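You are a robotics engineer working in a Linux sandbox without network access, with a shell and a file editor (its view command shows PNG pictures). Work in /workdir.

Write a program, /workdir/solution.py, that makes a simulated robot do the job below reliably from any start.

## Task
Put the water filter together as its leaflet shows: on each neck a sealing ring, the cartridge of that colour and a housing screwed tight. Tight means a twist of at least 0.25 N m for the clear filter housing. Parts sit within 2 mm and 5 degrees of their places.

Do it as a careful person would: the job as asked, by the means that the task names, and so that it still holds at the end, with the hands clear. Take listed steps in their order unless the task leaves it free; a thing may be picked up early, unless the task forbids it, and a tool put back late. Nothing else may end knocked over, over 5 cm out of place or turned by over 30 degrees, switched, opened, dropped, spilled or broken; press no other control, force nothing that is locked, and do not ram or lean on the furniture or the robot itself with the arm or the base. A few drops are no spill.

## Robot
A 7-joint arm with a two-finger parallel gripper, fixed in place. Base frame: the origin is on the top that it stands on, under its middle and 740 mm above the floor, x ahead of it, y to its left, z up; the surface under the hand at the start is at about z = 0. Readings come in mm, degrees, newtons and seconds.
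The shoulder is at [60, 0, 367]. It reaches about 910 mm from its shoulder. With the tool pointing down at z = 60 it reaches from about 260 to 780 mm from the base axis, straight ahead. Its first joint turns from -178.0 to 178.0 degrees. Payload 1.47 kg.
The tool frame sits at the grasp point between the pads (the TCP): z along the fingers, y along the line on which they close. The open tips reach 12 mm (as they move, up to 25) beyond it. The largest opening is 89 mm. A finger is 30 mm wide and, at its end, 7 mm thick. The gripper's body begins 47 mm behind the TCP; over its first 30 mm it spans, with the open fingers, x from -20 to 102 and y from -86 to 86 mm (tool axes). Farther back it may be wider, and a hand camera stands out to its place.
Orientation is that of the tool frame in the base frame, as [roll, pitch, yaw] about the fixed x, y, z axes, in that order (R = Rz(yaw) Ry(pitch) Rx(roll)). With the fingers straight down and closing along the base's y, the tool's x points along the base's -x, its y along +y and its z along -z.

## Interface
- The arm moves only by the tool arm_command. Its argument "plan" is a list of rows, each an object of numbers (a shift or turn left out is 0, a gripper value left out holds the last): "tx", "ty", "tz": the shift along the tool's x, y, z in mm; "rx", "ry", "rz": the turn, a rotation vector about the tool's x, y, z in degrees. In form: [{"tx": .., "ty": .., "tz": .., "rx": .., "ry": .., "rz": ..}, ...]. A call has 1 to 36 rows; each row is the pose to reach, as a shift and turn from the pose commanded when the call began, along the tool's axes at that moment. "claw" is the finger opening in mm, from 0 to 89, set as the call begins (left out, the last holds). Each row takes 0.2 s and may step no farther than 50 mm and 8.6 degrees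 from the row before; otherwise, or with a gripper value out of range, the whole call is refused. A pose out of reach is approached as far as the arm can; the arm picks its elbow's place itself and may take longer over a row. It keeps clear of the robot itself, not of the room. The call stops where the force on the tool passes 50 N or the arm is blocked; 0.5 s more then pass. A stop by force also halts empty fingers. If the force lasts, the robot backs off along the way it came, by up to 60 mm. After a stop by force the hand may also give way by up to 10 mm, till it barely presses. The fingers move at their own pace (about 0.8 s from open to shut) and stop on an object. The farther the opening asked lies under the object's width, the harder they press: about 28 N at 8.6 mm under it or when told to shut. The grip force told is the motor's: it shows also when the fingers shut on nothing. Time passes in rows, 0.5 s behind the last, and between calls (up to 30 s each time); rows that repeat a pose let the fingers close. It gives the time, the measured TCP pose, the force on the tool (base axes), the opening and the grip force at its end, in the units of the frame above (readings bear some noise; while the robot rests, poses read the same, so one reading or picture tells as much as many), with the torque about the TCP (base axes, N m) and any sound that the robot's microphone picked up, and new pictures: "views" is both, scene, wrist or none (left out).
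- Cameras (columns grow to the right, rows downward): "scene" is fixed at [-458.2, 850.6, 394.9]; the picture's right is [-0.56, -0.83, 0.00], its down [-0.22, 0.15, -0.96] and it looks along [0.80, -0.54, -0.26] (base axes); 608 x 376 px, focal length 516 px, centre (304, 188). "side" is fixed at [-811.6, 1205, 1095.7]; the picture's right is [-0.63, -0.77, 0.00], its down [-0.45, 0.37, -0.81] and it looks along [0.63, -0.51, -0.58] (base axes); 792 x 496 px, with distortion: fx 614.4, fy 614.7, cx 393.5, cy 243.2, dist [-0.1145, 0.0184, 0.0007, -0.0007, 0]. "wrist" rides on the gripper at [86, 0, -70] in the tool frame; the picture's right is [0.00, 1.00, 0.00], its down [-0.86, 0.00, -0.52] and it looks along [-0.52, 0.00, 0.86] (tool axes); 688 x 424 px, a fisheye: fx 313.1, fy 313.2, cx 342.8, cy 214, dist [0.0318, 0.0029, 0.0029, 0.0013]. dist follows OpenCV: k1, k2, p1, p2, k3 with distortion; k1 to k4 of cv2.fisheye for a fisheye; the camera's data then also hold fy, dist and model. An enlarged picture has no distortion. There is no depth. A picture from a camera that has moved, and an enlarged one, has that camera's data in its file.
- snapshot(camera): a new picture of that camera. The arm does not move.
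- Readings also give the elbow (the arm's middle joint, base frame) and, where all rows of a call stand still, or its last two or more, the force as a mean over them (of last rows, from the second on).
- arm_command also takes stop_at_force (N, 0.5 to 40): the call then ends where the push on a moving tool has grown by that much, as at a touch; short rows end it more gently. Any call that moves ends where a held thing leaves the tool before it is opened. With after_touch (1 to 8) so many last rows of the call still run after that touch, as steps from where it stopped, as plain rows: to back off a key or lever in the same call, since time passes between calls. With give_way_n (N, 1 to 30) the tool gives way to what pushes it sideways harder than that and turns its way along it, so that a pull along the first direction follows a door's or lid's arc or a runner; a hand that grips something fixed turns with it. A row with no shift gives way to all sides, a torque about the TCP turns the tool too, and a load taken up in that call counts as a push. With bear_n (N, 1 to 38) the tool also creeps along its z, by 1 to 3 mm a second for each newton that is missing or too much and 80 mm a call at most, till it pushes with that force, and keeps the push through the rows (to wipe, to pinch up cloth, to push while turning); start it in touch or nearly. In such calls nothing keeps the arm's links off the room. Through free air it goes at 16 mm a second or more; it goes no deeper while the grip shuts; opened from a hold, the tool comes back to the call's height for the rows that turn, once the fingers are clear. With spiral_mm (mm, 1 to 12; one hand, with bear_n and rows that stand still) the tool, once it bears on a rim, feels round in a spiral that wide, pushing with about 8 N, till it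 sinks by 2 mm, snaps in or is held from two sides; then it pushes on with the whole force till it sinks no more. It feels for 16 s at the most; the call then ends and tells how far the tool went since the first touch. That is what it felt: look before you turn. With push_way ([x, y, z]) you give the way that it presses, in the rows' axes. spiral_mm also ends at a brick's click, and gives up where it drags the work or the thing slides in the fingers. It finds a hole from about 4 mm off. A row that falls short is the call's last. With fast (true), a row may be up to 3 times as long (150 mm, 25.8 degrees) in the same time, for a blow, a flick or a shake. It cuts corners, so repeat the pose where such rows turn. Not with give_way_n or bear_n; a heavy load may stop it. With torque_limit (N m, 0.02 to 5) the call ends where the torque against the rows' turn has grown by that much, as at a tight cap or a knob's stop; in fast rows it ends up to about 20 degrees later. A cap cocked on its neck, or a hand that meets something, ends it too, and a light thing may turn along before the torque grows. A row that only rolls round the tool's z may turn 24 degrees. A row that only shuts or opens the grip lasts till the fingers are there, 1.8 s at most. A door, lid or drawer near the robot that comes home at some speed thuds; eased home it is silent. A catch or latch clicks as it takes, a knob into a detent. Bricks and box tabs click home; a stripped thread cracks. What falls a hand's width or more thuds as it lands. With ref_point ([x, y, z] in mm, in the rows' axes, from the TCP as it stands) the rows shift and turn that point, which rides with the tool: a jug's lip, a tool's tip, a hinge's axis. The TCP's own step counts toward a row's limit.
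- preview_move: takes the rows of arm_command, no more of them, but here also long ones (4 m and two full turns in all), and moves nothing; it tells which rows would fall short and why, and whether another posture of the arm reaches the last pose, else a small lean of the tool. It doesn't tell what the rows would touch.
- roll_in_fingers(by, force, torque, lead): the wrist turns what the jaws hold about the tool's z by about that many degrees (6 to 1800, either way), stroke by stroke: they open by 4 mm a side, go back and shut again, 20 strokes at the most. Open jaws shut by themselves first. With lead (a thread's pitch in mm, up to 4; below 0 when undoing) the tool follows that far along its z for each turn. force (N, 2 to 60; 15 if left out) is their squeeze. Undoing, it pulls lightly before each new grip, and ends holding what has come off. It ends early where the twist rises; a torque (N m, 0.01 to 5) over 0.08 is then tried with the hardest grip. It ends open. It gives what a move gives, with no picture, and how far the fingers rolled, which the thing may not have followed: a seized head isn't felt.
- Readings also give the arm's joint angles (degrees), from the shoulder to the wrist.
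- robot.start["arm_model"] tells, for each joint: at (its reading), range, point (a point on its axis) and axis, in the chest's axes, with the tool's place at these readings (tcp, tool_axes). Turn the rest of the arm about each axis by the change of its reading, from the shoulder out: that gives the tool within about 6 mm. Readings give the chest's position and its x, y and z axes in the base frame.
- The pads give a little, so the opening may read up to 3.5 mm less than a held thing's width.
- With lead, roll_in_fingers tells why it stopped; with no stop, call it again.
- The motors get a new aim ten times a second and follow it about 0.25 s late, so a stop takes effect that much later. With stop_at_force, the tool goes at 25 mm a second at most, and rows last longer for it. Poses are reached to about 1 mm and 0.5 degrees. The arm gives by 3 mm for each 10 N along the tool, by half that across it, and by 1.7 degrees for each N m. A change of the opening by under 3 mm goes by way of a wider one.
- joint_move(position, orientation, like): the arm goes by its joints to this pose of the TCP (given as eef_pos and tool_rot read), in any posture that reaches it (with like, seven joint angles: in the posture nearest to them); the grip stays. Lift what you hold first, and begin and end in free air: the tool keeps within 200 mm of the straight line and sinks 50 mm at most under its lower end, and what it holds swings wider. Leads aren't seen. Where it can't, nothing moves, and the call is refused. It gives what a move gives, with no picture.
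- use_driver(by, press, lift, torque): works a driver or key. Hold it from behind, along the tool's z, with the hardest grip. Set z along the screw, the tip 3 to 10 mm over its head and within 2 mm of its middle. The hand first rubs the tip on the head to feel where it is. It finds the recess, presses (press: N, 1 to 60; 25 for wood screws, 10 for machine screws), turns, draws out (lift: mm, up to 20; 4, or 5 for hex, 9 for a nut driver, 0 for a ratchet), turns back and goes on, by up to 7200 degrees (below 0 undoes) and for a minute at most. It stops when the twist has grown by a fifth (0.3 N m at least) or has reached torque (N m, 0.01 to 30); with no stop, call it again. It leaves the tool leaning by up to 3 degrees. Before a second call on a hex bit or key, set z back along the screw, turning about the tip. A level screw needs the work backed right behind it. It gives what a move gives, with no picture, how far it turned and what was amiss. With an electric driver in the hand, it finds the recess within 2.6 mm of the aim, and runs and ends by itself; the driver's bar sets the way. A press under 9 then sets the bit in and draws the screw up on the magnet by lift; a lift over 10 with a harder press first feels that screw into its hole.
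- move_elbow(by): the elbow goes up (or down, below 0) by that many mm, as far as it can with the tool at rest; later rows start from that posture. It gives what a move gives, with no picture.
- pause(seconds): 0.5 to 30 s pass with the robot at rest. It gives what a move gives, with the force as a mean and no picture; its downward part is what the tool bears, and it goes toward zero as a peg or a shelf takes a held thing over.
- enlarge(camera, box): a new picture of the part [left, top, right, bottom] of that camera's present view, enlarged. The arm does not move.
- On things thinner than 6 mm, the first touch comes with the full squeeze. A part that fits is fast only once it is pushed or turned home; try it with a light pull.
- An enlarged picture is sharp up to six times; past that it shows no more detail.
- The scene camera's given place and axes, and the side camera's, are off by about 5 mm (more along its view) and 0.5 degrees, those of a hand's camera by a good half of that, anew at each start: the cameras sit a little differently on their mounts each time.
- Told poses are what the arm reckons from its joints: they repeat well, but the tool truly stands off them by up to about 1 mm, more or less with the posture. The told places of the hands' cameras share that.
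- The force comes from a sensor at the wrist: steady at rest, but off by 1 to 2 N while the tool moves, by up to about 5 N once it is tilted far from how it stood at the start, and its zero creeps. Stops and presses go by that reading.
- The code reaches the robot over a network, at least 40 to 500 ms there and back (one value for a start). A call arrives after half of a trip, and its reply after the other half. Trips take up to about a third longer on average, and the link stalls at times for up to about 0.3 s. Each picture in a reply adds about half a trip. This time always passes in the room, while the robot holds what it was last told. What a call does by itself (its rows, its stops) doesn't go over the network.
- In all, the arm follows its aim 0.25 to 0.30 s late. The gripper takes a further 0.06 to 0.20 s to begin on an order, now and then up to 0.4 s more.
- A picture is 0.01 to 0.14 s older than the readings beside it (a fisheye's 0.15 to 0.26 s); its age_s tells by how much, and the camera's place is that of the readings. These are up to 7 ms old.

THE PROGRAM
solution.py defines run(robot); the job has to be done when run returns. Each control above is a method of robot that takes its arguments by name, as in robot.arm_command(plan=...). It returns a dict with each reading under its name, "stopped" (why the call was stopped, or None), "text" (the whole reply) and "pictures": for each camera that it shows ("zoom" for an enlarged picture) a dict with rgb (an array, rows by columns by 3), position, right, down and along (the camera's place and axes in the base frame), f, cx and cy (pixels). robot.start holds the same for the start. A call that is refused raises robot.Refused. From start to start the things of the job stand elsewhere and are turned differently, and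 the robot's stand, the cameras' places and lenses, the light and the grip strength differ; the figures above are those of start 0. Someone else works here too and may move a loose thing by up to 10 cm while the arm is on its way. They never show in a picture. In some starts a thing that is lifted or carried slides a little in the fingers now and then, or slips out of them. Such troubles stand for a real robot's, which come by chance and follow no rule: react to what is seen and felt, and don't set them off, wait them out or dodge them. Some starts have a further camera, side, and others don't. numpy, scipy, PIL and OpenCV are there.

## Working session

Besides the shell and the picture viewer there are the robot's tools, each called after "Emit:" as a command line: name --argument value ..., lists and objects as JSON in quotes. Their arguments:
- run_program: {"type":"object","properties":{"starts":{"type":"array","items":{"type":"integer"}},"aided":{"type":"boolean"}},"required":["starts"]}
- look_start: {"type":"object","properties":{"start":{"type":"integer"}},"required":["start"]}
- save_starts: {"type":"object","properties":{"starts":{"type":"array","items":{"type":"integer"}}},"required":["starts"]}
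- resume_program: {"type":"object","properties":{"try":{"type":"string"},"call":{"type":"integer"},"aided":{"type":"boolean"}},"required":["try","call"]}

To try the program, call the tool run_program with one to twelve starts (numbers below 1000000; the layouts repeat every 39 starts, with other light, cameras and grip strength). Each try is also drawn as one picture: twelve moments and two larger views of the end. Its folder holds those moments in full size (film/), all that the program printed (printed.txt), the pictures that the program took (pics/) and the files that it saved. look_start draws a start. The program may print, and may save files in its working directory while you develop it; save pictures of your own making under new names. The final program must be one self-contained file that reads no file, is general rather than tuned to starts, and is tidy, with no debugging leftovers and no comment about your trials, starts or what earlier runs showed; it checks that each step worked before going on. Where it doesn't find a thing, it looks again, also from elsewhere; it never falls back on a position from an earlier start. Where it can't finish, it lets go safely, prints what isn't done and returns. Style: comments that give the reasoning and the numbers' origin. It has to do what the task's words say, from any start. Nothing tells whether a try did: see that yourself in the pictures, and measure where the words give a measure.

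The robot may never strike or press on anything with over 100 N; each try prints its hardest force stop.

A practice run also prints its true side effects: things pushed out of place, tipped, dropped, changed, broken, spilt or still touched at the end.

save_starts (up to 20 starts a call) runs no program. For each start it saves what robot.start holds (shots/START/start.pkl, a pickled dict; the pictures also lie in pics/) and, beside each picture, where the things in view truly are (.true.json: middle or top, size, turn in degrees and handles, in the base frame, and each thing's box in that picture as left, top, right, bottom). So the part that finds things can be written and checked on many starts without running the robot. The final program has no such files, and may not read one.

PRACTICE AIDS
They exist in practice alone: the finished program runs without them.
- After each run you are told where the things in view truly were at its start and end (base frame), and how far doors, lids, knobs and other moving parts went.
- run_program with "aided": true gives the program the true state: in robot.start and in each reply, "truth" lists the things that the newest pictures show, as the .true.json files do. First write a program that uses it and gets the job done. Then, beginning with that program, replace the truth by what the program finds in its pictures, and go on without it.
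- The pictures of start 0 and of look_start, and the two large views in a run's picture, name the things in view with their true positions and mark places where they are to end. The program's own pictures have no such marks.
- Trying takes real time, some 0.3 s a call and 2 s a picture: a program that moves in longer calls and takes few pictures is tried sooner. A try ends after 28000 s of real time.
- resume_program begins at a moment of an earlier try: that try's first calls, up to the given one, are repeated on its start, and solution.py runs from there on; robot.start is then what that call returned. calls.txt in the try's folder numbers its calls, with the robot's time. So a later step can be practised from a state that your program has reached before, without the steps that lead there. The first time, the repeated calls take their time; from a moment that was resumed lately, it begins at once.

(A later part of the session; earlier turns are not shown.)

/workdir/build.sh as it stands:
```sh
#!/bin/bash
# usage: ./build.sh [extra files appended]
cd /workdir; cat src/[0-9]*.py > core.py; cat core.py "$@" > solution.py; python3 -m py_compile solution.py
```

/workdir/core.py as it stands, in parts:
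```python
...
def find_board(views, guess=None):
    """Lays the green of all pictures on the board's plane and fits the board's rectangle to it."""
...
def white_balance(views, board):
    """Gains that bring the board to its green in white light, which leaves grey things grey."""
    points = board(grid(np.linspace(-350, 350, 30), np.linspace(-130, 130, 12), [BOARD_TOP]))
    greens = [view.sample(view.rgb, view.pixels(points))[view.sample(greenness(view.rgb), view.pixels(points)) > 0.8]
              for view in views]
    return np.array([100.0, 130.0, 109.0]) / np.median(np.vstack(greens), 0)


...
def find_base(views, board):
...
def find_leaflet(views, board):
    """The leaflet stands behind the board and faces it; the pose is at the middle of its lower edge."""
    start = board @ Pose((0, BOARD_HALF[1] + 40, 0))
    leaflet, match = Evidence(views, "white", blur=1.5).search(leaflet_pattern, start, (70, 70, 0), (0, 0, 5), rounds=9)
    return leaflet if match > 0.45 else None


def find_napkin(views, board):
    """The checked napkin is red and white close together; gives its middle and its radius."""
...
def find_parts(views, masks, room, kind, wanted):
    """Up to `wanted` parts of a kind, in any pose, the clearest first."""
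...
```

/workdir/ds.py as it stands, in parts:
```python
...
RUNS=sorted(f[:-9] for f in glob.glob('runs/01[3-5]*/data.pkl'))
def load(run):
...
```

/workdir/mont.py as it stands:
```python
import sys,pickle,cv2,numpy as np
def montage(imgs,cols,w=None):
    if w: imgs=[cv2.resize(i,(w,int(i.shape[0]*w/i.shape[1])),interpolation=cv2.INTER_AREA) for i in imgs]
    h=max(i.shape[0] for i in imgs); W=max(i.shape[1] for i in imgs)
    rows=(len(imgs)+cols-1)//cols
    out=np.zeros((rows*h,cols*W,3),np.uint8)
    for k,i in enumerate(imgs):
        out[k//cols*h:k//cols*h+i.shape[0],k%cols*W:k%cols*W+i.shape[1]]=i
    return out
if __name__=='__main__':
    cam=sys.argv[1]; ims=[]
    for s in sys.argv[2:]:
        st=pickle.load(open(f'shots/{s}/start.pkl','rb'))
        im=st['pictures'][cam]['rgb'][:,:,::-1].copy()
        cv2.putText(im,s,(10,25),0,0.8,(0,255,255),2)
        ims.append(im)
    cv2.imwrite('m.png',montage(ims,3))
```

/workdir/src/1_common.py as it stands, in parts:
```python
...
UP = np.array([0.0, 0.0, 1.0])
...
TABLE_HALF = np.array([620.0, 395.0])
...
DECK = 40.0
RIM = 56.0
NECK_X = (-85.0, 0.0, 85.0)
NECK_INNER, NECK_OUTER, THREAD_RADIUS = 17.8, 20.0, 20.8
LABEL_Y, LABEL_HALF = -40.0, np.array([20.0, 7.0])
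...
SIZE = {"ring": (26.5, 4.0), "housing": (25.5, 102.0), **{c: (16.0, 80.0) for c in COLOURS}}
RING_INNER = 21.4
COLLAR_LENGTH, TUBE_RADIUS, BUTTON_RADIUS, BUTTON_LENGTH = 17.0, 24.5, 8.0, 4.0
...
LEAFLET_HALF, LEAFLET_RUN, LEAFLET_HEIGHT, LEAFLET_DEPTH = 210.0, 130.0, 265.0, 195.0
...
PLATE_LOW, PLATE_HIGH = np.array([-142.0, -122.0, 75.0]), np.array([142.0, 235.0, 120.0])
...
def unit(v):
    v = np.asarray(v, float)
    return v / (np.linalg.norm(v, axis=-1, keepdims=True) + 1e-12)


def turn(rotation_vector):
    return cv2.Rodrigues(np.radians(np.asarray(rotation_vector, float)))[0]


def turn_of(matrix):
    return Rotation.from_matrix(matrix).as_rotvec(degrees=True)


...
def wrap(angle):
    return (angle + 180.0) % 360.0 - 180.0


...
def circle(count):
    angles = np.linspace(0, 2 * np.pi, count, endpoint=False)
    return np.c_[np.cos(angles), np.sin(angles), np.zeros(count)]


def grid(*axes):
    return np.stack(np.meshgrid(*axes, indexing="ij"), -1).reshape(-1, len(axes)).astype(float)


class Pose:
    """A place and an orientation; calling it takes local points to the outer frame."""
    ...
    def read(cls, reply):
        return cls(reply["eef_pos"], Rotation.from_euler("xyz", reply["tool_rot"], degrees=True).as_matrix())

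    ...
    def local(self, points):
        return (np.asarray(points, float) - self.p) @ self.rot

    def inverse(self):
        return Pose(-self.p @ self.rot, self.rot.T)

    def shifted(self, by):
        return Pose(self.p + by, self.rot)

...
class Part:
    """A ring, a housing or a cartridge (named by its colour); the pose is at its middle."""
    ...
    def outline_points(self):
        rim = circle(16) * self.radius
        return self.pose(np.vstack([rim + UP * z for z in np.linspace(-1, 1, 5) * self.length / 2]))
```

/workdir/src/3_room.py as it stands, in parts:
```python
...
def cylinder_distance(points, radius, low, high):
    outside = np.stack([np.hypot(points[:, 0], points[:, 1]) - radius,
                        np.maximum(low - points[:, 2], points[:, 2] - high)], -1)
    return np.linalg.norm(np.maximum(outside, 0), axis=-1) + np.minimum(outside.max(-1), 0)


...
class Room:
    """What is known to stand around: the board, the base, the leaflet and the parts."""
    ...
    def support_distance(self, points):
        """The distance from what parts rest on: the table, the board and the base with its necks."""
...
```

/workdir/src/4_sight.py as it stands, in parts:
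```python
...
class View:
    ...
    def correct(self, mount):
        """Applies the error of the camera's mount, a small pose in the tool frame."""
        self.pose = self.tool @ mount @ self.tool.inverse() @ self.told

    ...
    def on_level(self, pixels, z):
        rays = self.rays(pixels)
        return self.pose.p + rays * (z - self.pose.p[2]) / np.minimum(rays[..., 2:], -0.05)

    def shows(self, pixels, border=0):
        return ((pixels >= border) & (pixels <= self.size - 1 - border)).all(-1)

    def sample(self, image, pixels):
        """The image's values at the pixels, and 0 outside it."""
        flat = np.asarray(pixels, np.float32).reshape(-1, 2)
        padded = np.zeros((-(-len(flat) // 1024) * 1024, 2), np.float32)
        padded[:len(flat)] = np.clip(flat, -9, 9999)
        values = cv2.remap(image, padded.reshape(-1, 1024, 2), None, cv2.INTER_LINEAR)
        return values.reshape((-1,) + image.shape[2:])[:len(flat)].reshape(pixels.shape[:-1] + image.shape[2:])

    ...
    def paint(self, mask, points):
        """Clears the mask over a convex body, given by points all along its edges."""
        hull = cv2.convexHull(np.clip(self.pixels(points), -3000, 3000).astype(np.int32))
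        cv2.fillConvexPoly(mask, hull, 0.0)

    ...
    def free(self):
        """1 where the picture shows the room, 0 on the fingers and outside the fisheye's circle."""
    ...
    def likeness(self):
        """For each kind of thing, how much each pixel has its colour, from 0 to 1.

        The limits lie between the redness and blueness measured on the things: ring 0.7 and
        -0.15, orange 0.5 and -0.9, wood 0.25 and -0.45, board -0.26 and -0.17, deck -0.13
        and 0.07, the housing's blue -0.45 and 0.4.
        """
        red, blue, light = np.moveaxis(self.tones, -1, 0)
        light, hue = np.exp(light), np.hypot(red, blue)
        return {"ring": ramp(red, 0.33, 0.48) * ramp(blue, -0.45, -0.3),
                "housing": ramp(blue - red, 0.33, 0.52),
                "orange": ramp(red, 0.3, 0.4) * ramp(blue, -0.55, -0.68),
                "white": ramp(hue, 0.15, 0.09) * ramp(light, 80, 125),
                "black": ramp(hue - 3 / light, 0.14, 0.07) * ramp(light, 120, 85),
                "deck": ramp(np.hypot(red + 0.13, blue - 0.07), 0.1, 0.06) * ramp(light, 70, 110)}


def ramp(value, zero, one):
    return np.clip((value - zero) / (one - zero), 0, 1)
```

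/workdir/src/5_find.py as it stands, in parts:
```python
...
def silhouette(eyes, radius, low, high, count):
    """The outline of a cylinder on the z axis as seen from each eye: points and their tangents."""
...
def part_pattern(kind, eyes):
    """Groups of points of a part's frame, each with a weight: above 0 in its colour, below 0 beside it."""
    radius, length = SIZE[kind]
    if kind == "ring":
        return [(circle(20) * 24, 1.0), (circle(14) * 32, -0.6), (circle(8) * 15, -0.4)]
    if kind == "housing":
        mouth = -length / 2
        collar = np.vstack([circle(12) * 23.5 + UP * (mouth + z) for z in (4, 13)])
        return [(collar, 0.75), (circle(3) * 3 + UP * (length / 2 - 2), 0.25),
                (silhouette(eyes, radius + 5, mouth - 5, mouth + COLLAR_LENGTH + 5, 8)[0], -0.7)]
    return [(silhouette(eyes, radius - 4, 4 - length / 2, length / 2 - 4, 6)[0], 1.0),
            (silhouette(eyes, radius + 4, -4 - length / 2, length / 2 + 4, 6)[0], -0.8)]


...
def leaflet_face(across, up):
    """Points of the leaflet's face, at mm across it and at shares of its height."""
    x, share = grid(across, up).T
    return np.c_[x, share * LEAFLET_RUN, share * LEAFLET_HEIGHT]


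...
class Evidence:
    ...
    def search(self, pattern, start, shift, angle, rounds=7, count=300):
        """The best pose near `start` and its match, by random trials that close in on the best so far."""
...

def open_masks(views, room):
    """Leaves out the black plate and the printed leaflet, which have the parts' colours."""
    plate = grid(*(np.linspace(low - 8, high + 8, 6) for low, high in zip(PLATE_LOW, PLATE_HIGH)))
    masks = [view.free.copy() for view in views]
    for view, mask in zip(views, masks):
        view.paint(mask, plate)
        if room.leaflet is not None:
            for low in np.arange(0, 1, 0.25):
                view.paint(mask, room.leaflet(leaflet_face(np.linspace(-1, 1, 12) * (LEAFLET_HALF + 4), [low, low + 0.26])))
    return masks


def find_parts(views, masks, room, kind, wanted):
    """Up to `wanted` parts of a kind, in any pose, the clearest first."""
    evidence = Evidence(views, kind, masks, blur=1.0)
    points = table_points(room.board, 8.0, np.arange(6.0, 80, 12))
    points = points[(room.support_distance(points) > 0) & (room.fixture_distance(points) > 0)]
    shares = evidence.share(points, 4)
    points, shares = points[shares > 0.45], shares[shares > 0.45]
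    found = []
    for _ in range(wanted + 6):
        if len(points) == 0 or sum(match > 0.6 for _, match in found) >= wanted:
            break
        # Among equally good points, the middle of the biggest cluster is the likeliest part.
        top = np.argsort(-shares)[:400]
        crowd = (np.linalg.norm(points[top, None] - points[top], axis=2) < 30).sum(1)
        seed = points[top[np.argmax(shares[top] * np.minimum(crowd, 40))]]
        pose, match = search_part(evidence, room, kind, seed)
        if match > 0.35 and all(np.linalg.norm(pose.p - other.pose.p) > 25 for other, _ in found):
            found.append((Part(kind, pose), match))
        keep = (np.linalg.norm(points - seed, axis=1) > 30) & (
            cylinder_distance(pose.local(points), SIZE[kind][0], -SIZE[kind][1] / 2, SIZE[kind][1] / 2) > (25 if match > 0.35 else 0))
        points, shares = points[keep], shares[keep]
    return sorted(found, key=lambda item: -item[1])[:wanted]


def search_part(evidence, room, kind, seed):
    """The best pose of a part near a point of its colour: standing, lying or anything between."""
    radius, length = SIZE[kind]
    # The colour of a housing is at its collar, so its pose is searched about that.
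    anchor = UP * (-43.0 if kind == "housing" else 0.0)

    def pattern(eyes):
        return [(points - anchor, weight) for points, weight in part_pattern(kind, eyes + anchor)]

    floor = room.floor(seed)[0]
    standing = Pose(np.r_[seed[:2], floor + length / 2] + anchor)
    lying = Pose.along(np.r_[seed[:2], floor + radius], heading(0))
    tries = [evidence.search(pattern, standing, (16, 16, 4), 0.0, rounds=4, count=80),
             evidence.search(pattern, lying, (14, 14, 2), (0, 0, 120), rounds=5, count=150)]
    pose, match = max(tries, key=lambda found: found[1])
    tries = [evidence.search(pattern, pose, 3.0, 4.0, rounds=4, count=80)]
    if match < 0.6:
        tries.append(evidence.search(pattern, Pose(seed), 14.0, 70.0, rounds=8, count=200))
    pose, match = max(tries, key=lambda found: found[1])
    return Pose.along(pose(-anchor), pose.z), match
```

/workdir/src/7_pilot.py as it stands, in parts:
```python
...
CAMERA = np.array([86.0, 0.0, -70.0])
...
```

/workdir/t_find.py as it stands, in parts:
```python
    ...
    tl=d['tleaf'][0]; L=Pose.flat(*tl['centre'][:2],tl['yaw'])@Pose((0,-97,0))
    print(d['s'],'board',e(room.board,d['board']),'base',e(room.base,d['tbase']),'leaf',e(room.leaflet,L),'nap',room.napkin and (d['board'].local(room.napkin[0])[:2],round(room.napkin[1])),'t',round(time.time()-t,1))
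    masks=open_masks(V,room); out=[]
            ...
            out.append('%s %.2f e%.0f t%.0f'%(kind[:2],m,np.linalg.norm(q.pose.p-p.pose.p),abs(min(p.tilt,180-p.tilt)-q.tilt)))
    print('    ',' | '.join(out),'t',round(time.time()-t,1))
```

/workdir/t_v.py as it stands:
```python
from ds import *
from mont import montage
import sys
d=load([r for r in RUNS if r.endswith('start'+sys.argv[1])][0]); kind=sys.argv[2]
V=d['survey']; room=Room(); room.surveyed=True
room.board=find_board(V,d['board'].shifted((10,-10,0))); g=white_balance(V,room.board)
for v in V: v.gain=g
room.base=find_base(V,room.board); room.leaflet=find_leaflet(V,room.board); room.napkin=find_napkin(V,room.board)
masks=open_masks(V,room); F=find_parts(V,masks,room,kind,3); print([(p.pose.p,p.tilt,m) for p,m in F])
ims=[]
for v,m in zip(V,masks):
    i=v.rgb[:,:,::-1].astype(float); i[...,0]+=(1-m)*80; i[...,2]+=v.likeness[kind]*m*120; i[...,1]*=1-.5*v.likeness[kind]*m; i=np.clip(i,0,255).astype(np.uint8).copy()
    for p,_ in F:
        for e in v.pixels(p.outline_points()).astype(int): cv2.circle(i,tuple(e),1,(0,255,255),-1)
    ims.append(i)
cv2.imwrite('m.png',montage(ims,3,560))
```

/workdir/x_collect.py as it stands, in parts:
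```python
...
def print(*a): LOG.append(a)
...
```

View /workdir/m.png

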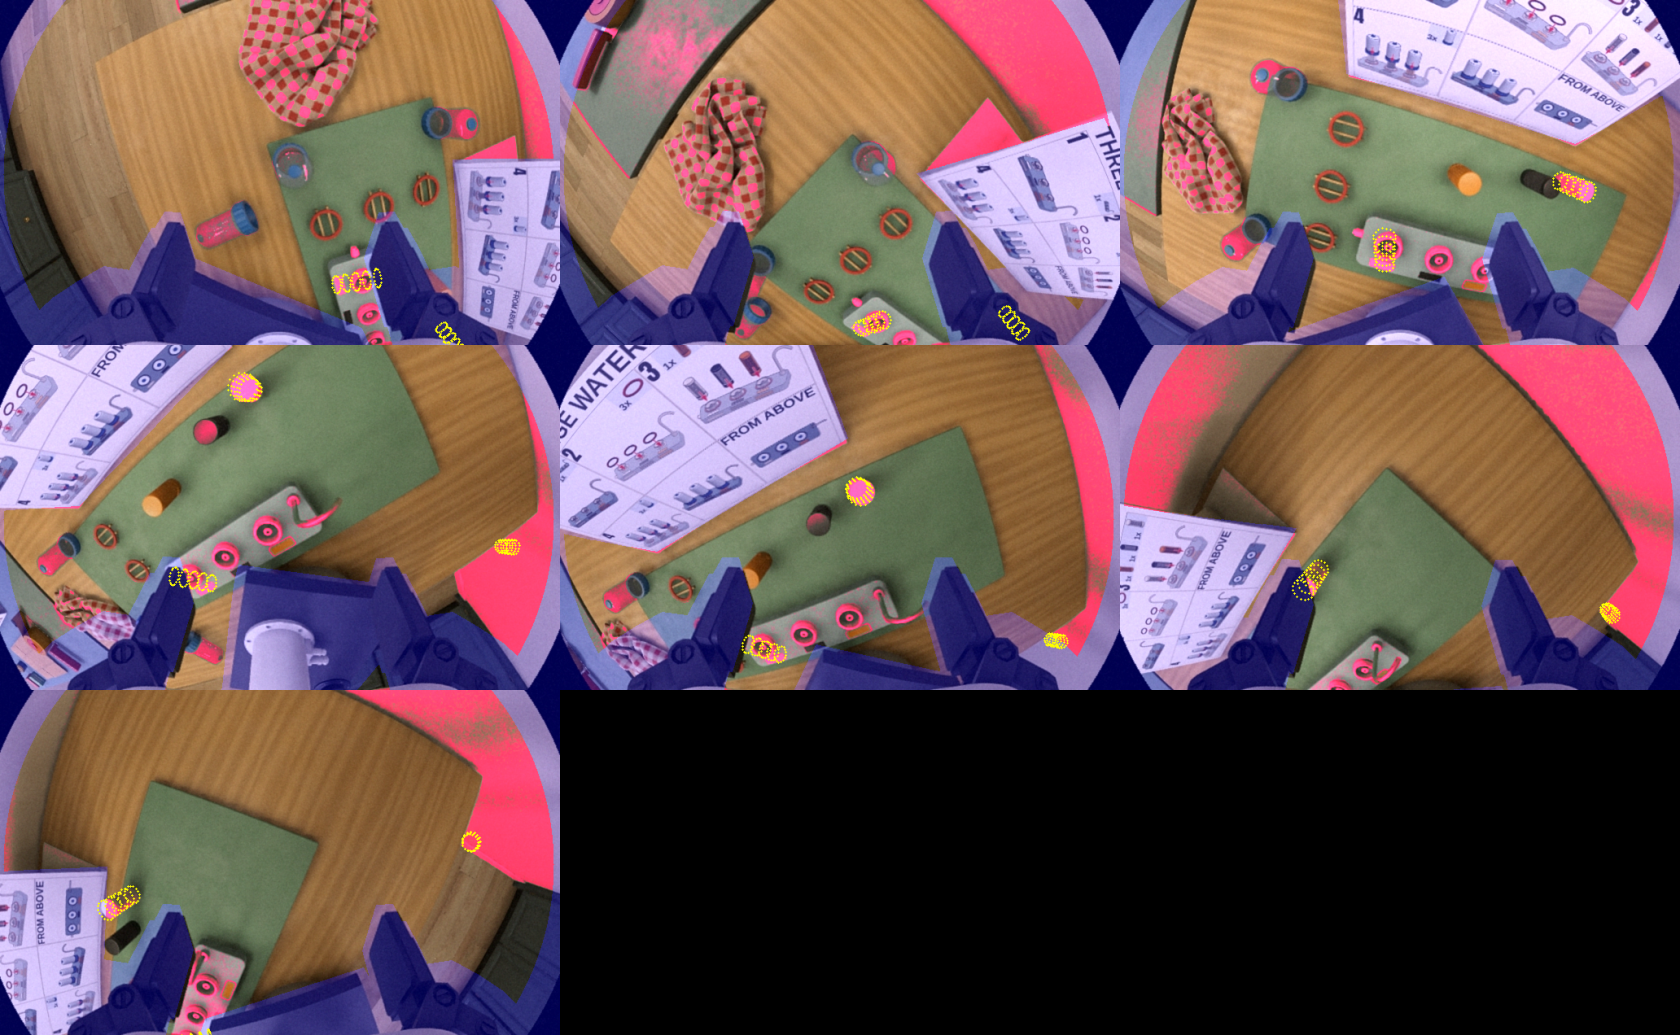

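```bash
cd /workdir && python3 - <<'E'
s=open('src/4_sight.py').read()
a=s.index('        light, hue = np.exp(light)'); b=s.index('\n\ndef ramp')
s=s[:a]+'''        light = np.exp(light)
        # Grey things take on some of the board's green and the table's brown; dark ones are grainy.
        green, brown, grain = -0.84 * red - 0.54 * blue, 0.54 * red - 0.84 * blue, 2 / light
        grey = ramp(np.abs(green - 0.02) - grain, 0.18, 0.11) * ramp(np.abs(brown - 0.05) - grain, 0.15, 0.1)
        return {"ring": ramp(red, 0.33, 0.48) * ramp(blue, -0.45, -0.3),
                "housing": np.maximum(ramp(blue - red, 0.33, 0.52), 0.35 * ramp(blue, -0.1, -0.02) * ramp(light, 50, 70)),
                "orange": ramp(red, 0.3, 0.4) * ramp(blue, -0.55, -0.68),
                "white": grey * ramp(light, 65, 115),
                "black": grey * ramp(light, 120, 80),
                "deck": ramp(np.hypot(red + 0.13, blue - 0.07), 0.1, 0.06) * ramp(light, 70, 110)}
'''+s[b:]
open('src/4_sight.py','w').write(s)
s=open('src/5_find.py').read()
s=s.replace('''        return [(collar, 0.75), (circle(3) * 3 + UP * (length / 2 - 2), 0.25),
                (silhouette(eyes, radius + 5, mouth - 5, mouth + COLLAR_LENGTH + 5, 8)[0], -0.7)]
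''','''        return [(collar, 0.75), (circle(3) * 3 + UP * (length / 2 - 2), 0.2),
                (silhouette(eyes, radius - 8, mouth + 30, length / 2 - 10, 4)[0], 0.5),
                (silhouette(eyes, radius + 5, mouth - 5, length / 2 + 3, 6)[0], -0.6),
                (silhouette(eyes, radius + 5, mouth - 5, mouth + COLLAR_LENGTH + 5, 8)[0], -0.6)]
''')
a=s.index('def open_masks'); b=s.index('def find_parts')
s=s[:a]+'''def open_mask(view, room):
    """Leaves out what has the parts' colours: walls, the plate, the leaflet, the napkin, necks and labels."""
    mask = view.free.copy()
    if view.model:
        pixels = grid(np.arange(view.size[1]), np.arange(view.size[0]))[:, ::-1]
        mask *= (np.abs(room.board.local(view.on_level(pixels, 0))[:, :2]) < TABLE_HALF).all(1).reshape(mask.shape)
    view.paint(mask, grid(*(np.linspace(low - 8, high + 8, 6) for low, high in zip(PLATE_LOW, PLATE_HIGH))))
    if room.leaflet is not None:
        across = np.linspace(-1, 1, 12) * (LEAFLET_HALF + 4)
        view.paint(mask, room.leaflet(grid(across, (0, LEAFLET_DEPTH), [0])))
        for low in np.arange(0, 1, 0.25):
            view.paint(mask, room.leaflet(leaflet_face(across, [low, low + 0.26])))
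    if room.napkin is not None:
        view.paint(mask, room.napkin[0] + circle(16) * room.napkin[1] * 0.7)
    for x in NECK_X:
        view.paint(mask, room.base(circle(12) * NECK_OUTER + (x, 0, RIM - 3)))
        view.paint(mask, room.base(grid(x + LABEL_HALF[0] * np.array([-1, 1]), LABEL_Y + LABEL_HALF[1] * np.array([-1, 1]), [DECK])))
    return mask


'''+s[b:]
s=s.replace('''        if match > 0.35 and all(''','''        if abs(room.support_distance(Part(kind, pose).outline_points()).min()) > 14:
            match = 0.0
        if match > 0.35 and all(''')
s=s.replace('''    pose, match = max(tries, key=lambda found: found[1])
    tries = [evidence.search(pattern, pose, 3.0, 4.0, rounds=4, count=80)]
''','''    if kind == "housing":
        other_way = Pose(tries[1][0].p, turn(UP * 180) @ tries[1][0].rot)
        tries.append(evidence.search(pattern, other_way, (3, 3, 1), (0, 0, 8), rounds=3, count=60))
    pose, match = max(tries, key=lambda found: found[1])
    tries = [evidence.search(pattern, pose, 3.0, 4.0, rounds=4, count=80)]
''')
open('src/5_find.py','w').write(s)
E
sed -i 's/masks=open_masks(V,room)/masks=[open_mask(v,room) for v in V]/' t_find.py t_v.py; sed -i "s/^    print(d\['s'\],'board'/    if len(sys.argv)>1: print(d['s'],'board'/; s/print('    ',' | '/print(d['s'],' | '/" t_find.py; ./build.sh; python3 t_find.py
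```

```text
5 ri 0.81 e4 t2 | ri 0.81 e3 t3 | ri 0.81 e4 t1 | wh 0.90 e7 t1 | bl 0.72 e7 t6 | or 0.65 e3 t1 | ho 0.81 e4 t8 | ho 0.78 e2 t2 | ho 0.71 e4 t1 t 5.0
16 ri 0.86 e3 t2 | ri 0.85 e3 t1 | ri 0.82 e3 t3 | wh 0.73 e10 t3 | bl 0.74 e5 t2 | or 0.61 e3 t3 | ho 0.83 e3 t7 | ho 0.76 e4 t1 | ho 0.73 e3 t1 t 4.9
2 ri 0.87 e4 t4 | ri 0.86 e5 t3 | ri 0.82 e4 t2 | wh 0.90 e3 t1 | bl 0.71 e4 t3 | or 0.92 e3 t1 | ho 0.75 e5 t2 | ho 0.74 e5 t3 | ho 0.74 e5 t1 t 5.2
21 ri 0.91 e2 t3 | ri 0.89 e2 t2 | ri 0.83 e2 t2 | wh 0.85 e5 t1 | bl 0.72 e1 t1 | or 0.78 e1 t2 | ho 0.79 e3 t1 | ho 0.66 e1 t2 | ho 0.64 e3 t1 t 6.2
26 ri 0.88 e3 t1 | ri 0.88 e3 t1 | ri 0.87 e3 t2 | wh 0.86 e4 t1 | bl 0.78 e5 t6 | or 0.93 e2 t1 | ho 0.91 e4 t5 | ho 0.77 e5 t0 | ho 0.76 e3 t2 t 5.4
28 ri 0.83 e2 t1 | ri 0.83 e3 t1 | ri 0.83 e3 t2 | wh 0.89 e7 t2 | bl 0.86 e6 t2 | or 0.88 e5 t2 | ho 0.77 e2 t3 | ho 0.77 e2 t1 | ho 0.71 e5 t1 t 5.4
29 ri 0.91 e5 t1 | ri 0.84 e4 t1 | ri 0.83 e4 t2 | wh 0.84 e4 t2 | bl 0.83 e4 t0 | or 0.87 e10 t3 | ho 0.74 e3 t3 | ho 0.73 e3 t1 | ho 0.71 e5 t4 t 5.8
31 ri 0.88 e3 t2 | ri 0.85 e4 t3 | ri 0.84 e3 t4 | wh 0.85 e2 t2 | bl 0.83 e4 t1 | or 0.72 e4 t5 | ho 0.89 e4 t4 | ho 0.88 e5 t4 | ho 0.75 e6 t0 t 5.7
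32 ri 0.90 e7 t3 | ri 0.88 e6 t2 | ri 0.75 e6 t3 | wh 0.89 e3 t1 | bl 0.68 e6 t25 | or 0.85 e5 t1 | ho 0.77 e9 t1 | ho 0.71 e5 t4 | ho 0.66 e5 t1 t 6.7
38 ri 0.81 e4 t1 | ri 0.79 e3 t2 | ri 0.77 e5 t2 | wh 0.83 e9 t3 | bl 0.68 e4 t1 | or 0.73 e3 t3 | ho 0.75 e3 t1 | ho 0.72 e4 t1 | ho 0.68 e2 t3 t 7.8
4 ri 0.83 e2 t3 | ri 0.83 e2 t2 | ri 0.82 e2 t0 | wh 0.84 e7 t1 | bl 0.85 e7 t2 | or 0.88 e3 t4 | ho 0.83 e1 t6 | ho 0.74 e2 t0 | ho 0.71 e3 t1 t 6.1
6 ri 0.84 e3 t1 | ri 0.81 e4 t3 | ri 0.68 e4 t1 | wh 0.86 e3 t1 | bl 0.71 e7 t4 | or 0.83 e4 t2 | ho 0.74 e5 t2 | ho 0.70 e7 t2 | ho 0.69 e6 t1 t 5.1
104 ri 0.91 e5 t2 | ri 0.91 e5 t2 | ri 0.91 e5 t2 | wh 0.88 e3 t3 | bl 0.89 e1 t3 | or 0.85 e6 t1 | ho 0.90 e6 t5 | ho 0.75 e6 t3 | ho 0.74 e5 t2 t 3.7
39 ri 0.84 e4 t1 | ri 0.83 e4 t2 | ri 0.82 e4 t3 | wh 0.86 e8 t2 | bl 0.85 e8 t1 | or 0.88 e2 t2 | ho 0.78 e5 t1 | ho 0.77 e4 t2 | ho 0.72 e6 t2 t 6.7
68 ri 0.89 e0 t2 | ri 0.89 e1 t3 | ri 0.87 e2 t1 | wh 0.53 e696 t13 | bl 0.86 e4 t1 | or 0.77 e8 t5 | ho 0.75 e2 t2 | ho 0.75 e3 t1 | ho 0.71 e5 t3 t 5.4
```

```bash
cd /workdir && cat > src/6_measure.py <<'E'


# ---------------------------------------------------------------- measuring by edges

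def hoop(radius, z, count=40, x=0.0):
    """A level circle: its points and their tangents."""
    points = circle(count)
    return points * radius + (x, 0, z), np.cross(UP, points)


def joined(pieces):
    return tuple(np.vstack(column) for column in zip(*pieces))


def cylinder_outline(eye, radius, low, high, count=20):
    return tuple(column[0] for column in silhouette(eye[None], radius, low, high, count))


def hole_outline(eye, radius, low, high, count=36):
    """The edge of what can be seen through a round hole: near side on top, far side underneath."""
    points, tangents = hoop(radius, 0.0, count)
    near = points[:, :2] @ eye[:2] > radius ** 2
    points[:, 2] = np.where(near == (eye[2] > 0), high, low)
    return points, tangents


def part_outline(kind, eye):
    radius, length = SIZE[kind]
    low, high = -length / 2, length / 2
    if kind == "ring":
        return joined([cylinder_outline(eye, radius, low, high), hole_outline(eye, RING_INNER, low, high)])
    if kind == "housing":
        sides = tuple(column[40:] for column in cylinder_outline(eye, TUBE_RADIUS, low + 25, high - 14))
        return joined([cylinder_outline(eye, COLLAR_RADIUS, low, low + COLLAR_LENGTH), sides,
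                       cylinder_outline(eye, BUTTON_RADIUS, high - BUTTON_LENGTH, high, 10)])
    return cylinder_outline(eye, radius, low, high)


def base_outline(eye):
    """The labels' borders, and of each neck's rim the edges with something else behind them."""
    pieces = []
    for x in NECK_X:
        for along in (0, 1):
            half = LABEL_HALF[[along, 1 - along]]
            border = grid(np.linspace(-0.8, 0.8, int(half[0] * 0.6)) * half[0], (-half[1], half[1]), [0])[:, [along, 1 - along, 2]]
            pieces.append((border + (x, LABEL_Y, DECK), np.tile(np.eye(3)[along], (len(border), 1))))
        for radius, side in ((NECK_INNER, 1), (NECK_OUTER, -1)):
            points, tangents = hoop(radius, RIM, 36, x)
            keep = side * (points[:, :2] - (x, 0)) @ unit(eye[:2] - (x, 0)) > 3
            pieces.append((points[keep], tangents[keep]))
    return joined(pieces)


def hidden(eye, points, parts):
    """Which points lie behind one of the parts, seen from the eye."""
    rays = (points[:, None] + unit(eye - points)[:, None] * np.arange(2.0, 170, 5)[:, None]).reshape(-1, 3)
    behind = np.zeros(len(points), bool)
    for part in parts:
        local = part.pose.local(rays)
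        inside = cylinder_distance(local, part.radius, -part.length / 2, part.length / 2) < 1.5
        if part.kind == "ring":
            inside &= np.hypot(local[:, 0], local[:, 1]) > RING_INNER - 1
        behind |= inside.reshape(len(points), -1).any(1)
    return behind


def find_edges(view, points, tangents, reach):
    """The strongest edge within `reach` mm across each outline point: pixels, normals and strengths."""
    pixels, scale = view.pixels(points), view.scale(points)[:, None]
    along = unit(view.pixels(points + 0.3 * tangents) - pixels)
    normals = along[:, ::-1] * (1, -1)

    def profile(image, middles, offsets):
        line = middles[:, None] + normals[:, None] * offsets[..., None]
        return sum(view.sample(image, line + (along * scale * side)[:, None]) for side in (-0.5, 0, 0.5)) / 3

    # A change of hue counts more than one of brightness, which shadows give too.
    shares = np.linspace(-1, 1, 41)
    change = np.linalg.norm(np.gradient(profile(view.tones, pixels, shares * reach * scale), axis=1) * (1, 1, 0.35), axis=2)
    best = np.argmax(change * (1 - 0.5 * shares ** 2), axis=1)
    strength = change[np.arange(len(points)), best] / (reach * scale[:, 0] / 20)
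    pixels = pixels + normals * (shares[best] * reach)[:, None] * scale
    # Logarithms draw an edge toward its dark side, so it is placed halfway between the plain colours.
    offsets = np.linspace(-4, 4, 17)
    colours = profile(view.rgb.astype(np.float32), pixels, offsets[None])
    step = colours[:, -3:].mean(1) - colours[:, :3].mean(1)
    way = np.einsum("mkc,mc->mk", colours - colours[:, :3].mean(1, keepdims=True), step) / ((step ** 2).sum(1, keepdims=True) + 1e-6)
    shift = np.clip((0.5 - np.clip(way, 0, 1).mean(1)) * 8.5, -2.5, 2.5)
    return pixels + normals * shift[:, None], normals, strength


def fit_edges(views, outline, place, spread, blockers=(), reaches=(4.0, 2.0, 1.0)):
    """Fits the numbers that `place(numbers, view)` turns into a pose, so that the outline lies on edges.

    `spread` tells how far each number may be off 0. Each picture may also shift by some
    0.4 mm, as the arm's reckoning does. Gives the numbers and the share of the outline that fits.
    """
    count, spread = len(spread), np.r_[spread, np.full(3 * len(views), 0.4)]

    def pose_in(x, index):
        numbers = x * spread
        return place(numbers[:count], views[index]).shifted(numbers[count + 3 * index:][:3])

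    def misses(x):
        return np.concatenate([((views[index].pixels(pose_in(x, index)(points)) - edges) * normals).sum(1)
                               for index, (points, edges, normals) in enumerate(marks)])

    x = np.zeros(len(spread))
    for reach in reaches:
        marks, weights = [], []
        for index, view in enumerate(views):
            pose = pose_in(x, index)
            points, tangents = outline(pose.local(view.pose.p))
            pixels = view.pixels(pose(points))
            seen = view.shows(pixels, 8) & (view.sample(view.free, pixels) > 0.9) & ~hidden(view.pose.p, pose(points), blockers)
            points, tangents = points[seen], tangents[seen]
            edges, normals, strength = find_edges(view, pose(points), tangents @ pose.rot.T, reach)
            marks.append((points, edges, normals / view.scale(pose(points))[:, None]))
            weights.append(ramp(strength, 0.006, 0.02))
        weights = np.concatenate(weights)
        if len(weights) < 15:
            return x[:count] * spread[:count], 0.0
        # Misses beyond a quarter of the reach belong to other edges and count ever less.
        soft = reach / 4
        x = least_squares(lambda x: np.r_[weights * soft / 0.5 * np.arctan(misses(x) / soft), x], x, max_nfev=12).x
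    return x[:count] * spread[:count], float((weights * (np.abs(misses(x)) < 0.6)).mean())


def nudge(numbers):
    """Three shifts and a rotation vector as a pose."""
    return Pose(numbers[:3], turn(numbers[3:6]))


def fit_part(views, part, blockers=(), shift=6.0, angle=8.0):
    """The part's pose from close-ups, and how well it fits."""
    def place(numbers, _=None):
        return part.pose @ nudge(np.r_[numbers, 0])

    numbers, quality = fit_edges(views, lambda eye: part_outline(part.kind, eye), place, [shift] * 3 + [angle] * 2,
                                 blockers, (6.0, 4.0, 2.0, 1.0))
    return place(numbers), quality


def fit_base(views, base, blockers=()):
    def place(numbers, _=None):
        return base @ nudge(np.r_[numbers[:3], 0, 0, numbers[3]])

    numbers, quality = fit_edges(views, base_outline, place, (4, 4, 0.3, 2), blockers)
    return place(numbers), quality


def fit_mount(views, base, blockers=()):
    """The error of the camera's mount, from pictures of the base taken with the hand turned different ways."""
    def mount(numbers):
        return Pose(CAMERA) @ nudge(numbers) @ Pose(-CAMERA)

    def moved(numbers):
        return base @ nudge(np.r_[numbers[6:9], 0, 0, numbers[9]])

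    def place(numbers, view):
        return view.tool @ mount(numbers).inverse() @ view.tool.inverse() @ moved(numbers)

    numbers, quality = fit_edges(views, base_outline, place, [2.5] * 3 + [0.4] * 3 + [5, 5, 0.5, 2], blockers, (7.0, 5.0, 3.0, 2.0, 1.0))
    return mount(numbers), moved(numbers), quality
E
sed -i 's/^COLLAR_LENGTH, TUBE_RADIUS, BUTTON_RADIUS, BUTTON_LENGTH = .*/COLLAR_RADIUS, COLLAR_LENGTH, TUBE_RADIUS, BUTTON_RADIUS, BUTTON_LENGTH = 25.5, 17.0, 23.5, 8.0, 3.0/' src/1_common.py
cat >> ds.py <<'E'
import os
def prep(run):
    """survey results + calibration, cached"""
    d=load(run); V=d['survey']; f=run+'/prep.pkl'
    if os.path.exists(f): g,room,found=pickle.load(open(f,'rb'))
    else:
        room=Room(); room.surveyed=True
        room.board=find_board(V,d['board']); g=white_balance(V,room.board)
        for v in V: v.gain=g
        room.base=find_base(V,room.board); room.leaflet=find_leaflet(V,room.board); room.napkin=find_napkin(V,room.board)
        masks=[open_mask(v,room) for v in V]
        found=[p for kind,n in (('ring',3),('white',1),('black',1),('orange',1),('housing',3)) for p,m in find_parts(V,masks,room,kind,n)]
        pickle.dump((g,room,found),open(f,'wb'))
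    for v in V+d['base']+[v for p,vs in d['parts'] for v in vs]: v.gain=g
    d['room']=room; d['found']=found
    return d
def overlay(v,pose,outline,col=(0,255,255),i=None):
    i=v.rgb[:,:,::-1].copy() if i is None else i
    for e in v.pixels(pose(outline(pose.local(v.pose.p))[0])): cv2.circle(i,tuple((e*8).round().astype(int)),10,col,-1,cv2.LINE_AA,3)
    return i
E
cat > t_base.py <<'E'
from ds import *
from mont import montage
import time
ims=[]
for run in RUNS:
    d=prep(run); V=d['base']
    if len(V)<2: continue
    t=time.time(); m,b,q=fit_mount(V,d['room'].base); t=time.time()-t
    for v in V: v.correct(m)
    pickle.dump((m,b),open(run+'/cal.pkl','wb'))
    each=[fit_base([v],b) for v in V]
    print(d['s'],'q%.2f'%q,'mount',m(CAMERA)-CAMERA,turn_of(m.rot),'base',d['tbase'].local(b.p),'%.2f'%wrap(b.yaw-d['tbase'].yaw),'each',np.array([b.local(e[0].p)[:2] for e in each]).ravel().round(1),round(t,1))
    if d['s'] in (5,21): ims+=[overlay(v,e[0],base_outline) for v,e in zip(V,each)]
cv2.imwrite('m.png',montage(ims,3))
E
./build.sh; python3 t_base.py
```

```text
5 q1.00 mount [-2.11 -0.66  2.39] [-0.04  0.29  0.01] base [-0.61 -0.93  0.1 ] -0.08 each [ 0.   0.1  0.1 -0.1 -0.1 -0. ] 0.5
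16 q0.89 mount [ 1.51 -1.78 -0.35] [-0.07  0.25 -0.05] base [ 0.7  -0.87  0.18] 0.03 each [ 0.1  0.1  0.1 -0.2 -0.2  0.1] 0.5
2 q0.89 mount [-3.62  0.17  2.16] [-0.08 -0.02  0.12] base [0.44 0.04 0.13] -0.16 each [-0.   0.1  0.1  0.  -0.  -0.1] 0.5
21 q0.94 mount [-0.84 -1.12 -1.19] [0.02 0.16 0.05] base [-0.35  0.56  0.05] 0.16 each [ 0.1  0.  -0.1 -0.2 -0.   0.1] 0.4
26 q0.89 mount [1.   1.68 1.25] [-0.12 -0.08  0.12] base [-0.29  0.75  0.21] -0.11 each [ 0.1  0.2  0.1 -0.2 -0.2 -0.1] 0.5
28 q0.99 mount [ 0.34 -2.26  2.02] [-0.32 -0.03  0.06] base [0.24 0.54 0.08] -0.04 each [ 0.1 -0.  -0.1 -0.1 -0.   0.1] 0.3
29 q0.94 mount [ 0.68  1.34 -2.11] [-0.22  0.05  0.08] base [ 0.62  0.76 -0.09] -0.16 each [-0.2  0.2  0.4 -0.  -0.1 -0.2] 0.4
31 q0.99 mount [-1.93 -0.23  1.17] [-0.04 -0.1   0.  ] base [-0.09 -0.97  0.05] 0.24 each [-0.1 -0.1 -0.   0.2  0.1 -0.1] 0.5
32 q0.91 mount [-1.77 -0.9  -2.37] [-0.03  0.04 -0.09] base [ 0.73  0.65 -0.08] 0.08 each [ 0.2 -0.1 -0.  -0.1 -0.1  0.2] 0.4
38 q1.00 mount [ 2.36  0.61 -3.48] [-0.14  0.03 -0.03] base [ 0.37 -0.64 -0.14] -0.13 each [ 0.1  0.2  0.1 -0.2 -0.2  0.1] 0.4
4 q1.00 mount [-0.34 -1.71  1.49] [0.01 0.2  0.04] base [-1.64  0.08  0.06] -0.36 each [ 0. -0.  0. -0. -0.  0.] 0.4
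6 q0.90 mount [ 1.26  1.65 -0.72] [ 0.25 -0.12 -0.36] base [-0.22  1.17  0.18] 0.23 each [ 0.1  0.3  0.1 -0.1 -0.3 -0.3] 0.5
39 q1.00 mount [-4.14 -1.44  5.1 ] [-0.03 -0.11  0.05] base [-0.37 -1.17  0.2 ] 0.07 each [ 0.  -0.1 -0.1  0.1  0.  -0. ] 0.6
```

View /workdir/m.png

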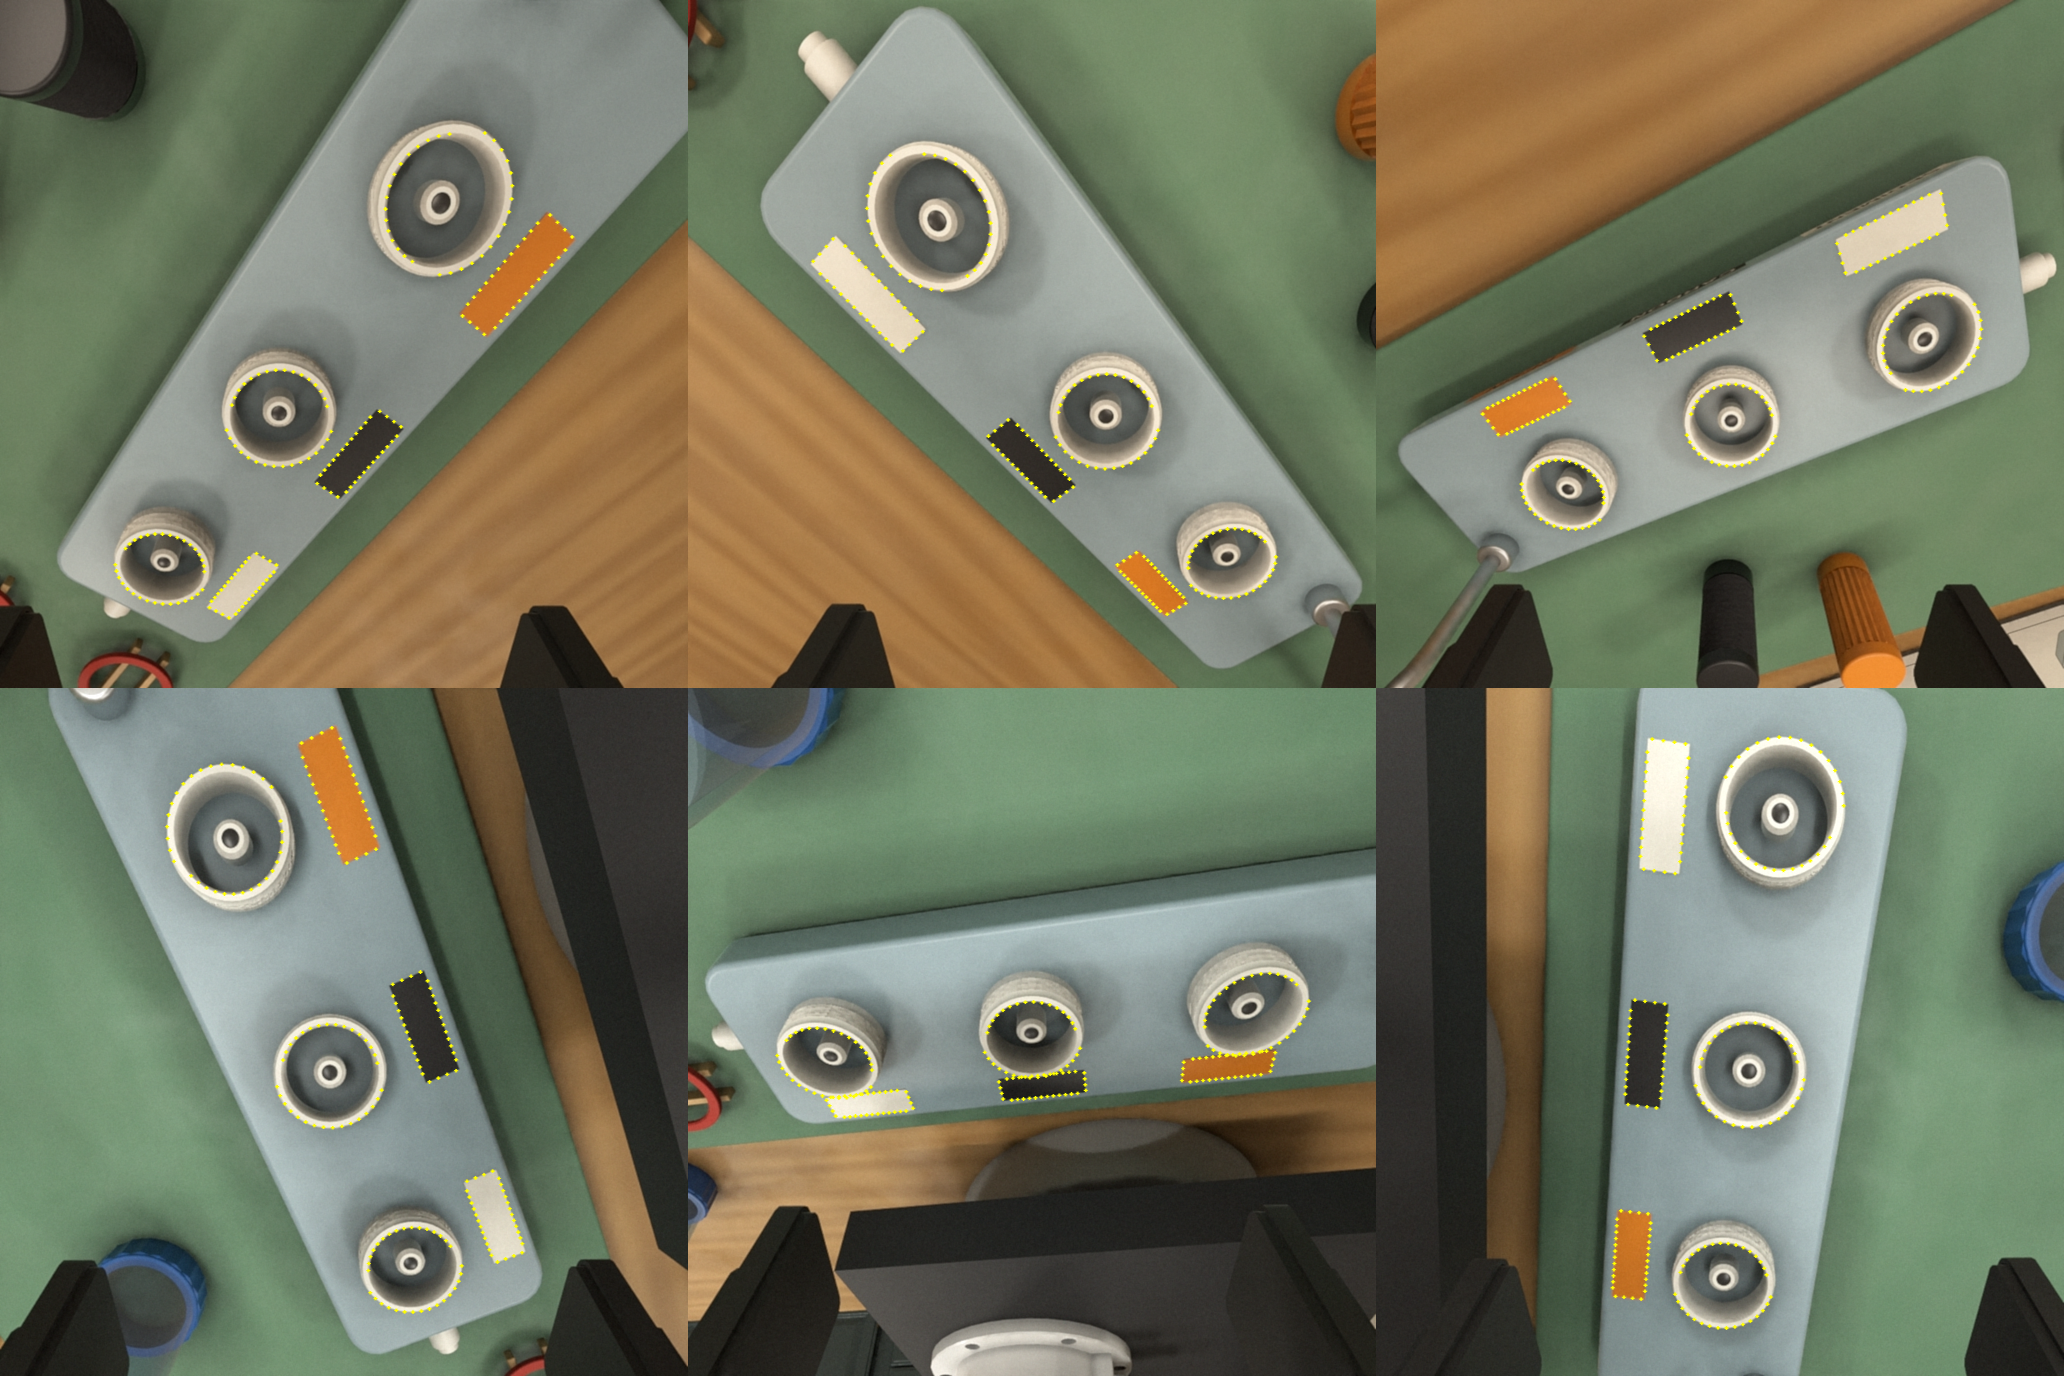

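```bash
cd /workdir && cat > t_part.py <<'E'
from ds import *
from mont import montage
import time,sys,collections
ims=[]; R=collections.defaultdict(list); out=[]
for run in RUNS:
    d=prep(run)
    if not os.path.exists(run+'/cal.pkl'): continue
    m,b=pickle.load(open(run+'/cal.pkl','rb'))
    for tp,V in d['parts']:
        if len(V)<2: continue
        for v in V: v.correct(m)
        p=min((q for q in d['found'] if q.kind==tp.kind),key=lambda q:np.linalg.norm(q.pose.p-tp.pose.p))
        t=time.time(); pose,q=fit_part(V,p,[o for o in d['found'] if o is not p]); t=time.time()-t
        p2=Part(p.kind,pose); e=pose.p-tp.pose.p; tilt=abs(min(p2.tilt,180-p2.tilt)-tp.tilt)
        R[p.kind+(' lying' if tp.tilt>20 else '')].append((q,np.hypot(*e[:2]),e[2],tilt,t))
        if q>0.5 and np.linalg.norm(e)<3: out.append((p.kind,pose,V))
        if np.linalg.norm(e)>2.5 or tilt>2.5 or q<0.6:
            print(d['s'],p.kind,'q%.2f'%q,e,round(tilt,1)); ims+=[overlay(v,pose,lambda eye:part_outline(p.kind,eye)) for v in V]
for k,r in R.items(): print(k,len(r),'median',np.median(r,0),'min',np.min(r,0),'max',np.max(r,0))
pickle.dump(out,open('/tmp/fits.pkl','wb'))
if ims: cv2.imwrite('m.png',montage(ims[:16],4,420))
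E
python3 t_part.py | tail -40
```

```text
29 housing q0.41 [ 0.7  -1.15  6.15] 0.7
31 black q0.98 [-0.15  1.33 -2.63] 0.1
31 housing q0.69 [ 2.04 -1.35  7.56] 0.6
31 housing q0.52 [ 1.    0.73 -1.3 ] 0.9
31 housing q0.61 [2.   4.18 5.17] 0.7
32 black q0.47 [-1.05 -2.04  5.61] 22.9
32 white q1.00 [-0.33 -0.25 -2.48] 0.2
32 housing q0.53 [ 1.18 -1.65 -0.12] 0.6
32 housing q0.54 [ 0.93 -0.73  0.54] 0.6
32 housing q0.56 [ 2.04 -0.77  0.87] 0.8
32 ring q1.00 [ 1.35 -0.79  2.32] 0.8
38 black q0.98 [-0.53  1.19 -2.39] 0.1
38 housing q0.74 [ 0.57 -0.11  7.43] 0.5
38 housing q0.59 [0.59 0.26 0.47] 0.6
38 housing q0.55 [-0.16  1.85  0.  ] 1.2
4 orange q0.99 [ 0.31  1.71 -2.08] 0.1
4 black q0.98 [ 0.04  1.63 -2.49] 0.1
4 housing q0.51 [0.9  2.25 1.06] 0.5
4 housing q0.59 [0.57 2.47 6.29] 8.5
4 ring q1.00 [0.14 2.1  2.42] 0.6
4 housing q0.42 [-0.15  2.67  6.33] 0.4
6 black q0.84 [ 2.51 -1.65 -2.18] 0.4
6 housing q0.55 [ 1.97 -0.73  1.46] 0.7
6 housing q0.54 [1.78 0.33 0.18] 0.9
6 housing q0.56 [ 2.18 -0.51  0.9 ] 0.7
6 ring q1.00 [ 2.2  -0.11  2.63] 1.0
39 black q0.99 [-2.1   0.47 -1.77] 0.1
39 housing q0.53 [-0.18  1.53  1.62] 0.4
39 housing q0.56 [-0.47  1.34  0.82] 0.6
39 ring q1.00 [-1.04  1.08  2.31] 1.2
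39 housing q0.42 [-1.16  1.82  6.3 ] 0.3
white lying 3 median [ 0.85  1.34 -1.75  0.88  0.21] min [ 0.83  1.29 -1.82  0.37  0.18] max [ 0.86  1.94 -0.65  1.63  0.3 ]
black 11 median [ 0.98  1.31 -2.36  0.11  0.18] min [ 0.97  0.45 -2.98  0.05  0.13] max [ 0.99  2.15 -1.77  0.14  0.2 ]
orange 11 median [ 1.    1.17 -1.53  0.11  0.17] min [ 0.98  0.26 -2.18  0.05  0.15] max [ 1.    1.73 -0.88  0.24  0.25]
housing 32 median [0.52 1.83 1.53 0.63 0.23] min [ 0.1   0.58 -1.38  0.27  0.16] max [ 0.74 11.66  7.43  7.67  0.25]
ring 13 median [1.   1.5  2.34 0.98 0.17] min [1.   0.15 1.63 0.49 0.15] max [1.   2.2  2.74 1.36 0.19]
white 10 median [ 1.    0.78 -1.78  0.11  0.16] min [ 0.98  0.21 -2.52  0.07  0.14] max [ 1.    1.83 -1.54  0.25  0.2 ]
housing lying 6 median [0.62 2.49 5.92 3.28 0.23] min [0.58 0.82 4.74 0.58 0.17] max [0.69 4.63 7.56 9.87 0.24]
orange lying 2 median [ 0.91  1.04 -2.33  1.05  0.2 ] min [ 0.9   0.87 -3.73  0.91  0.19] max [ 0.92  1.2  -0.93  1.19  0.2 ]
black lying 2 median [ 0.66  2.65  1.71 11.67  0.21] min [ 0.47  2.3  -2.18  0.44  0.2 ] max [ 0.84  3.    5.61 22.9   0.23]
```

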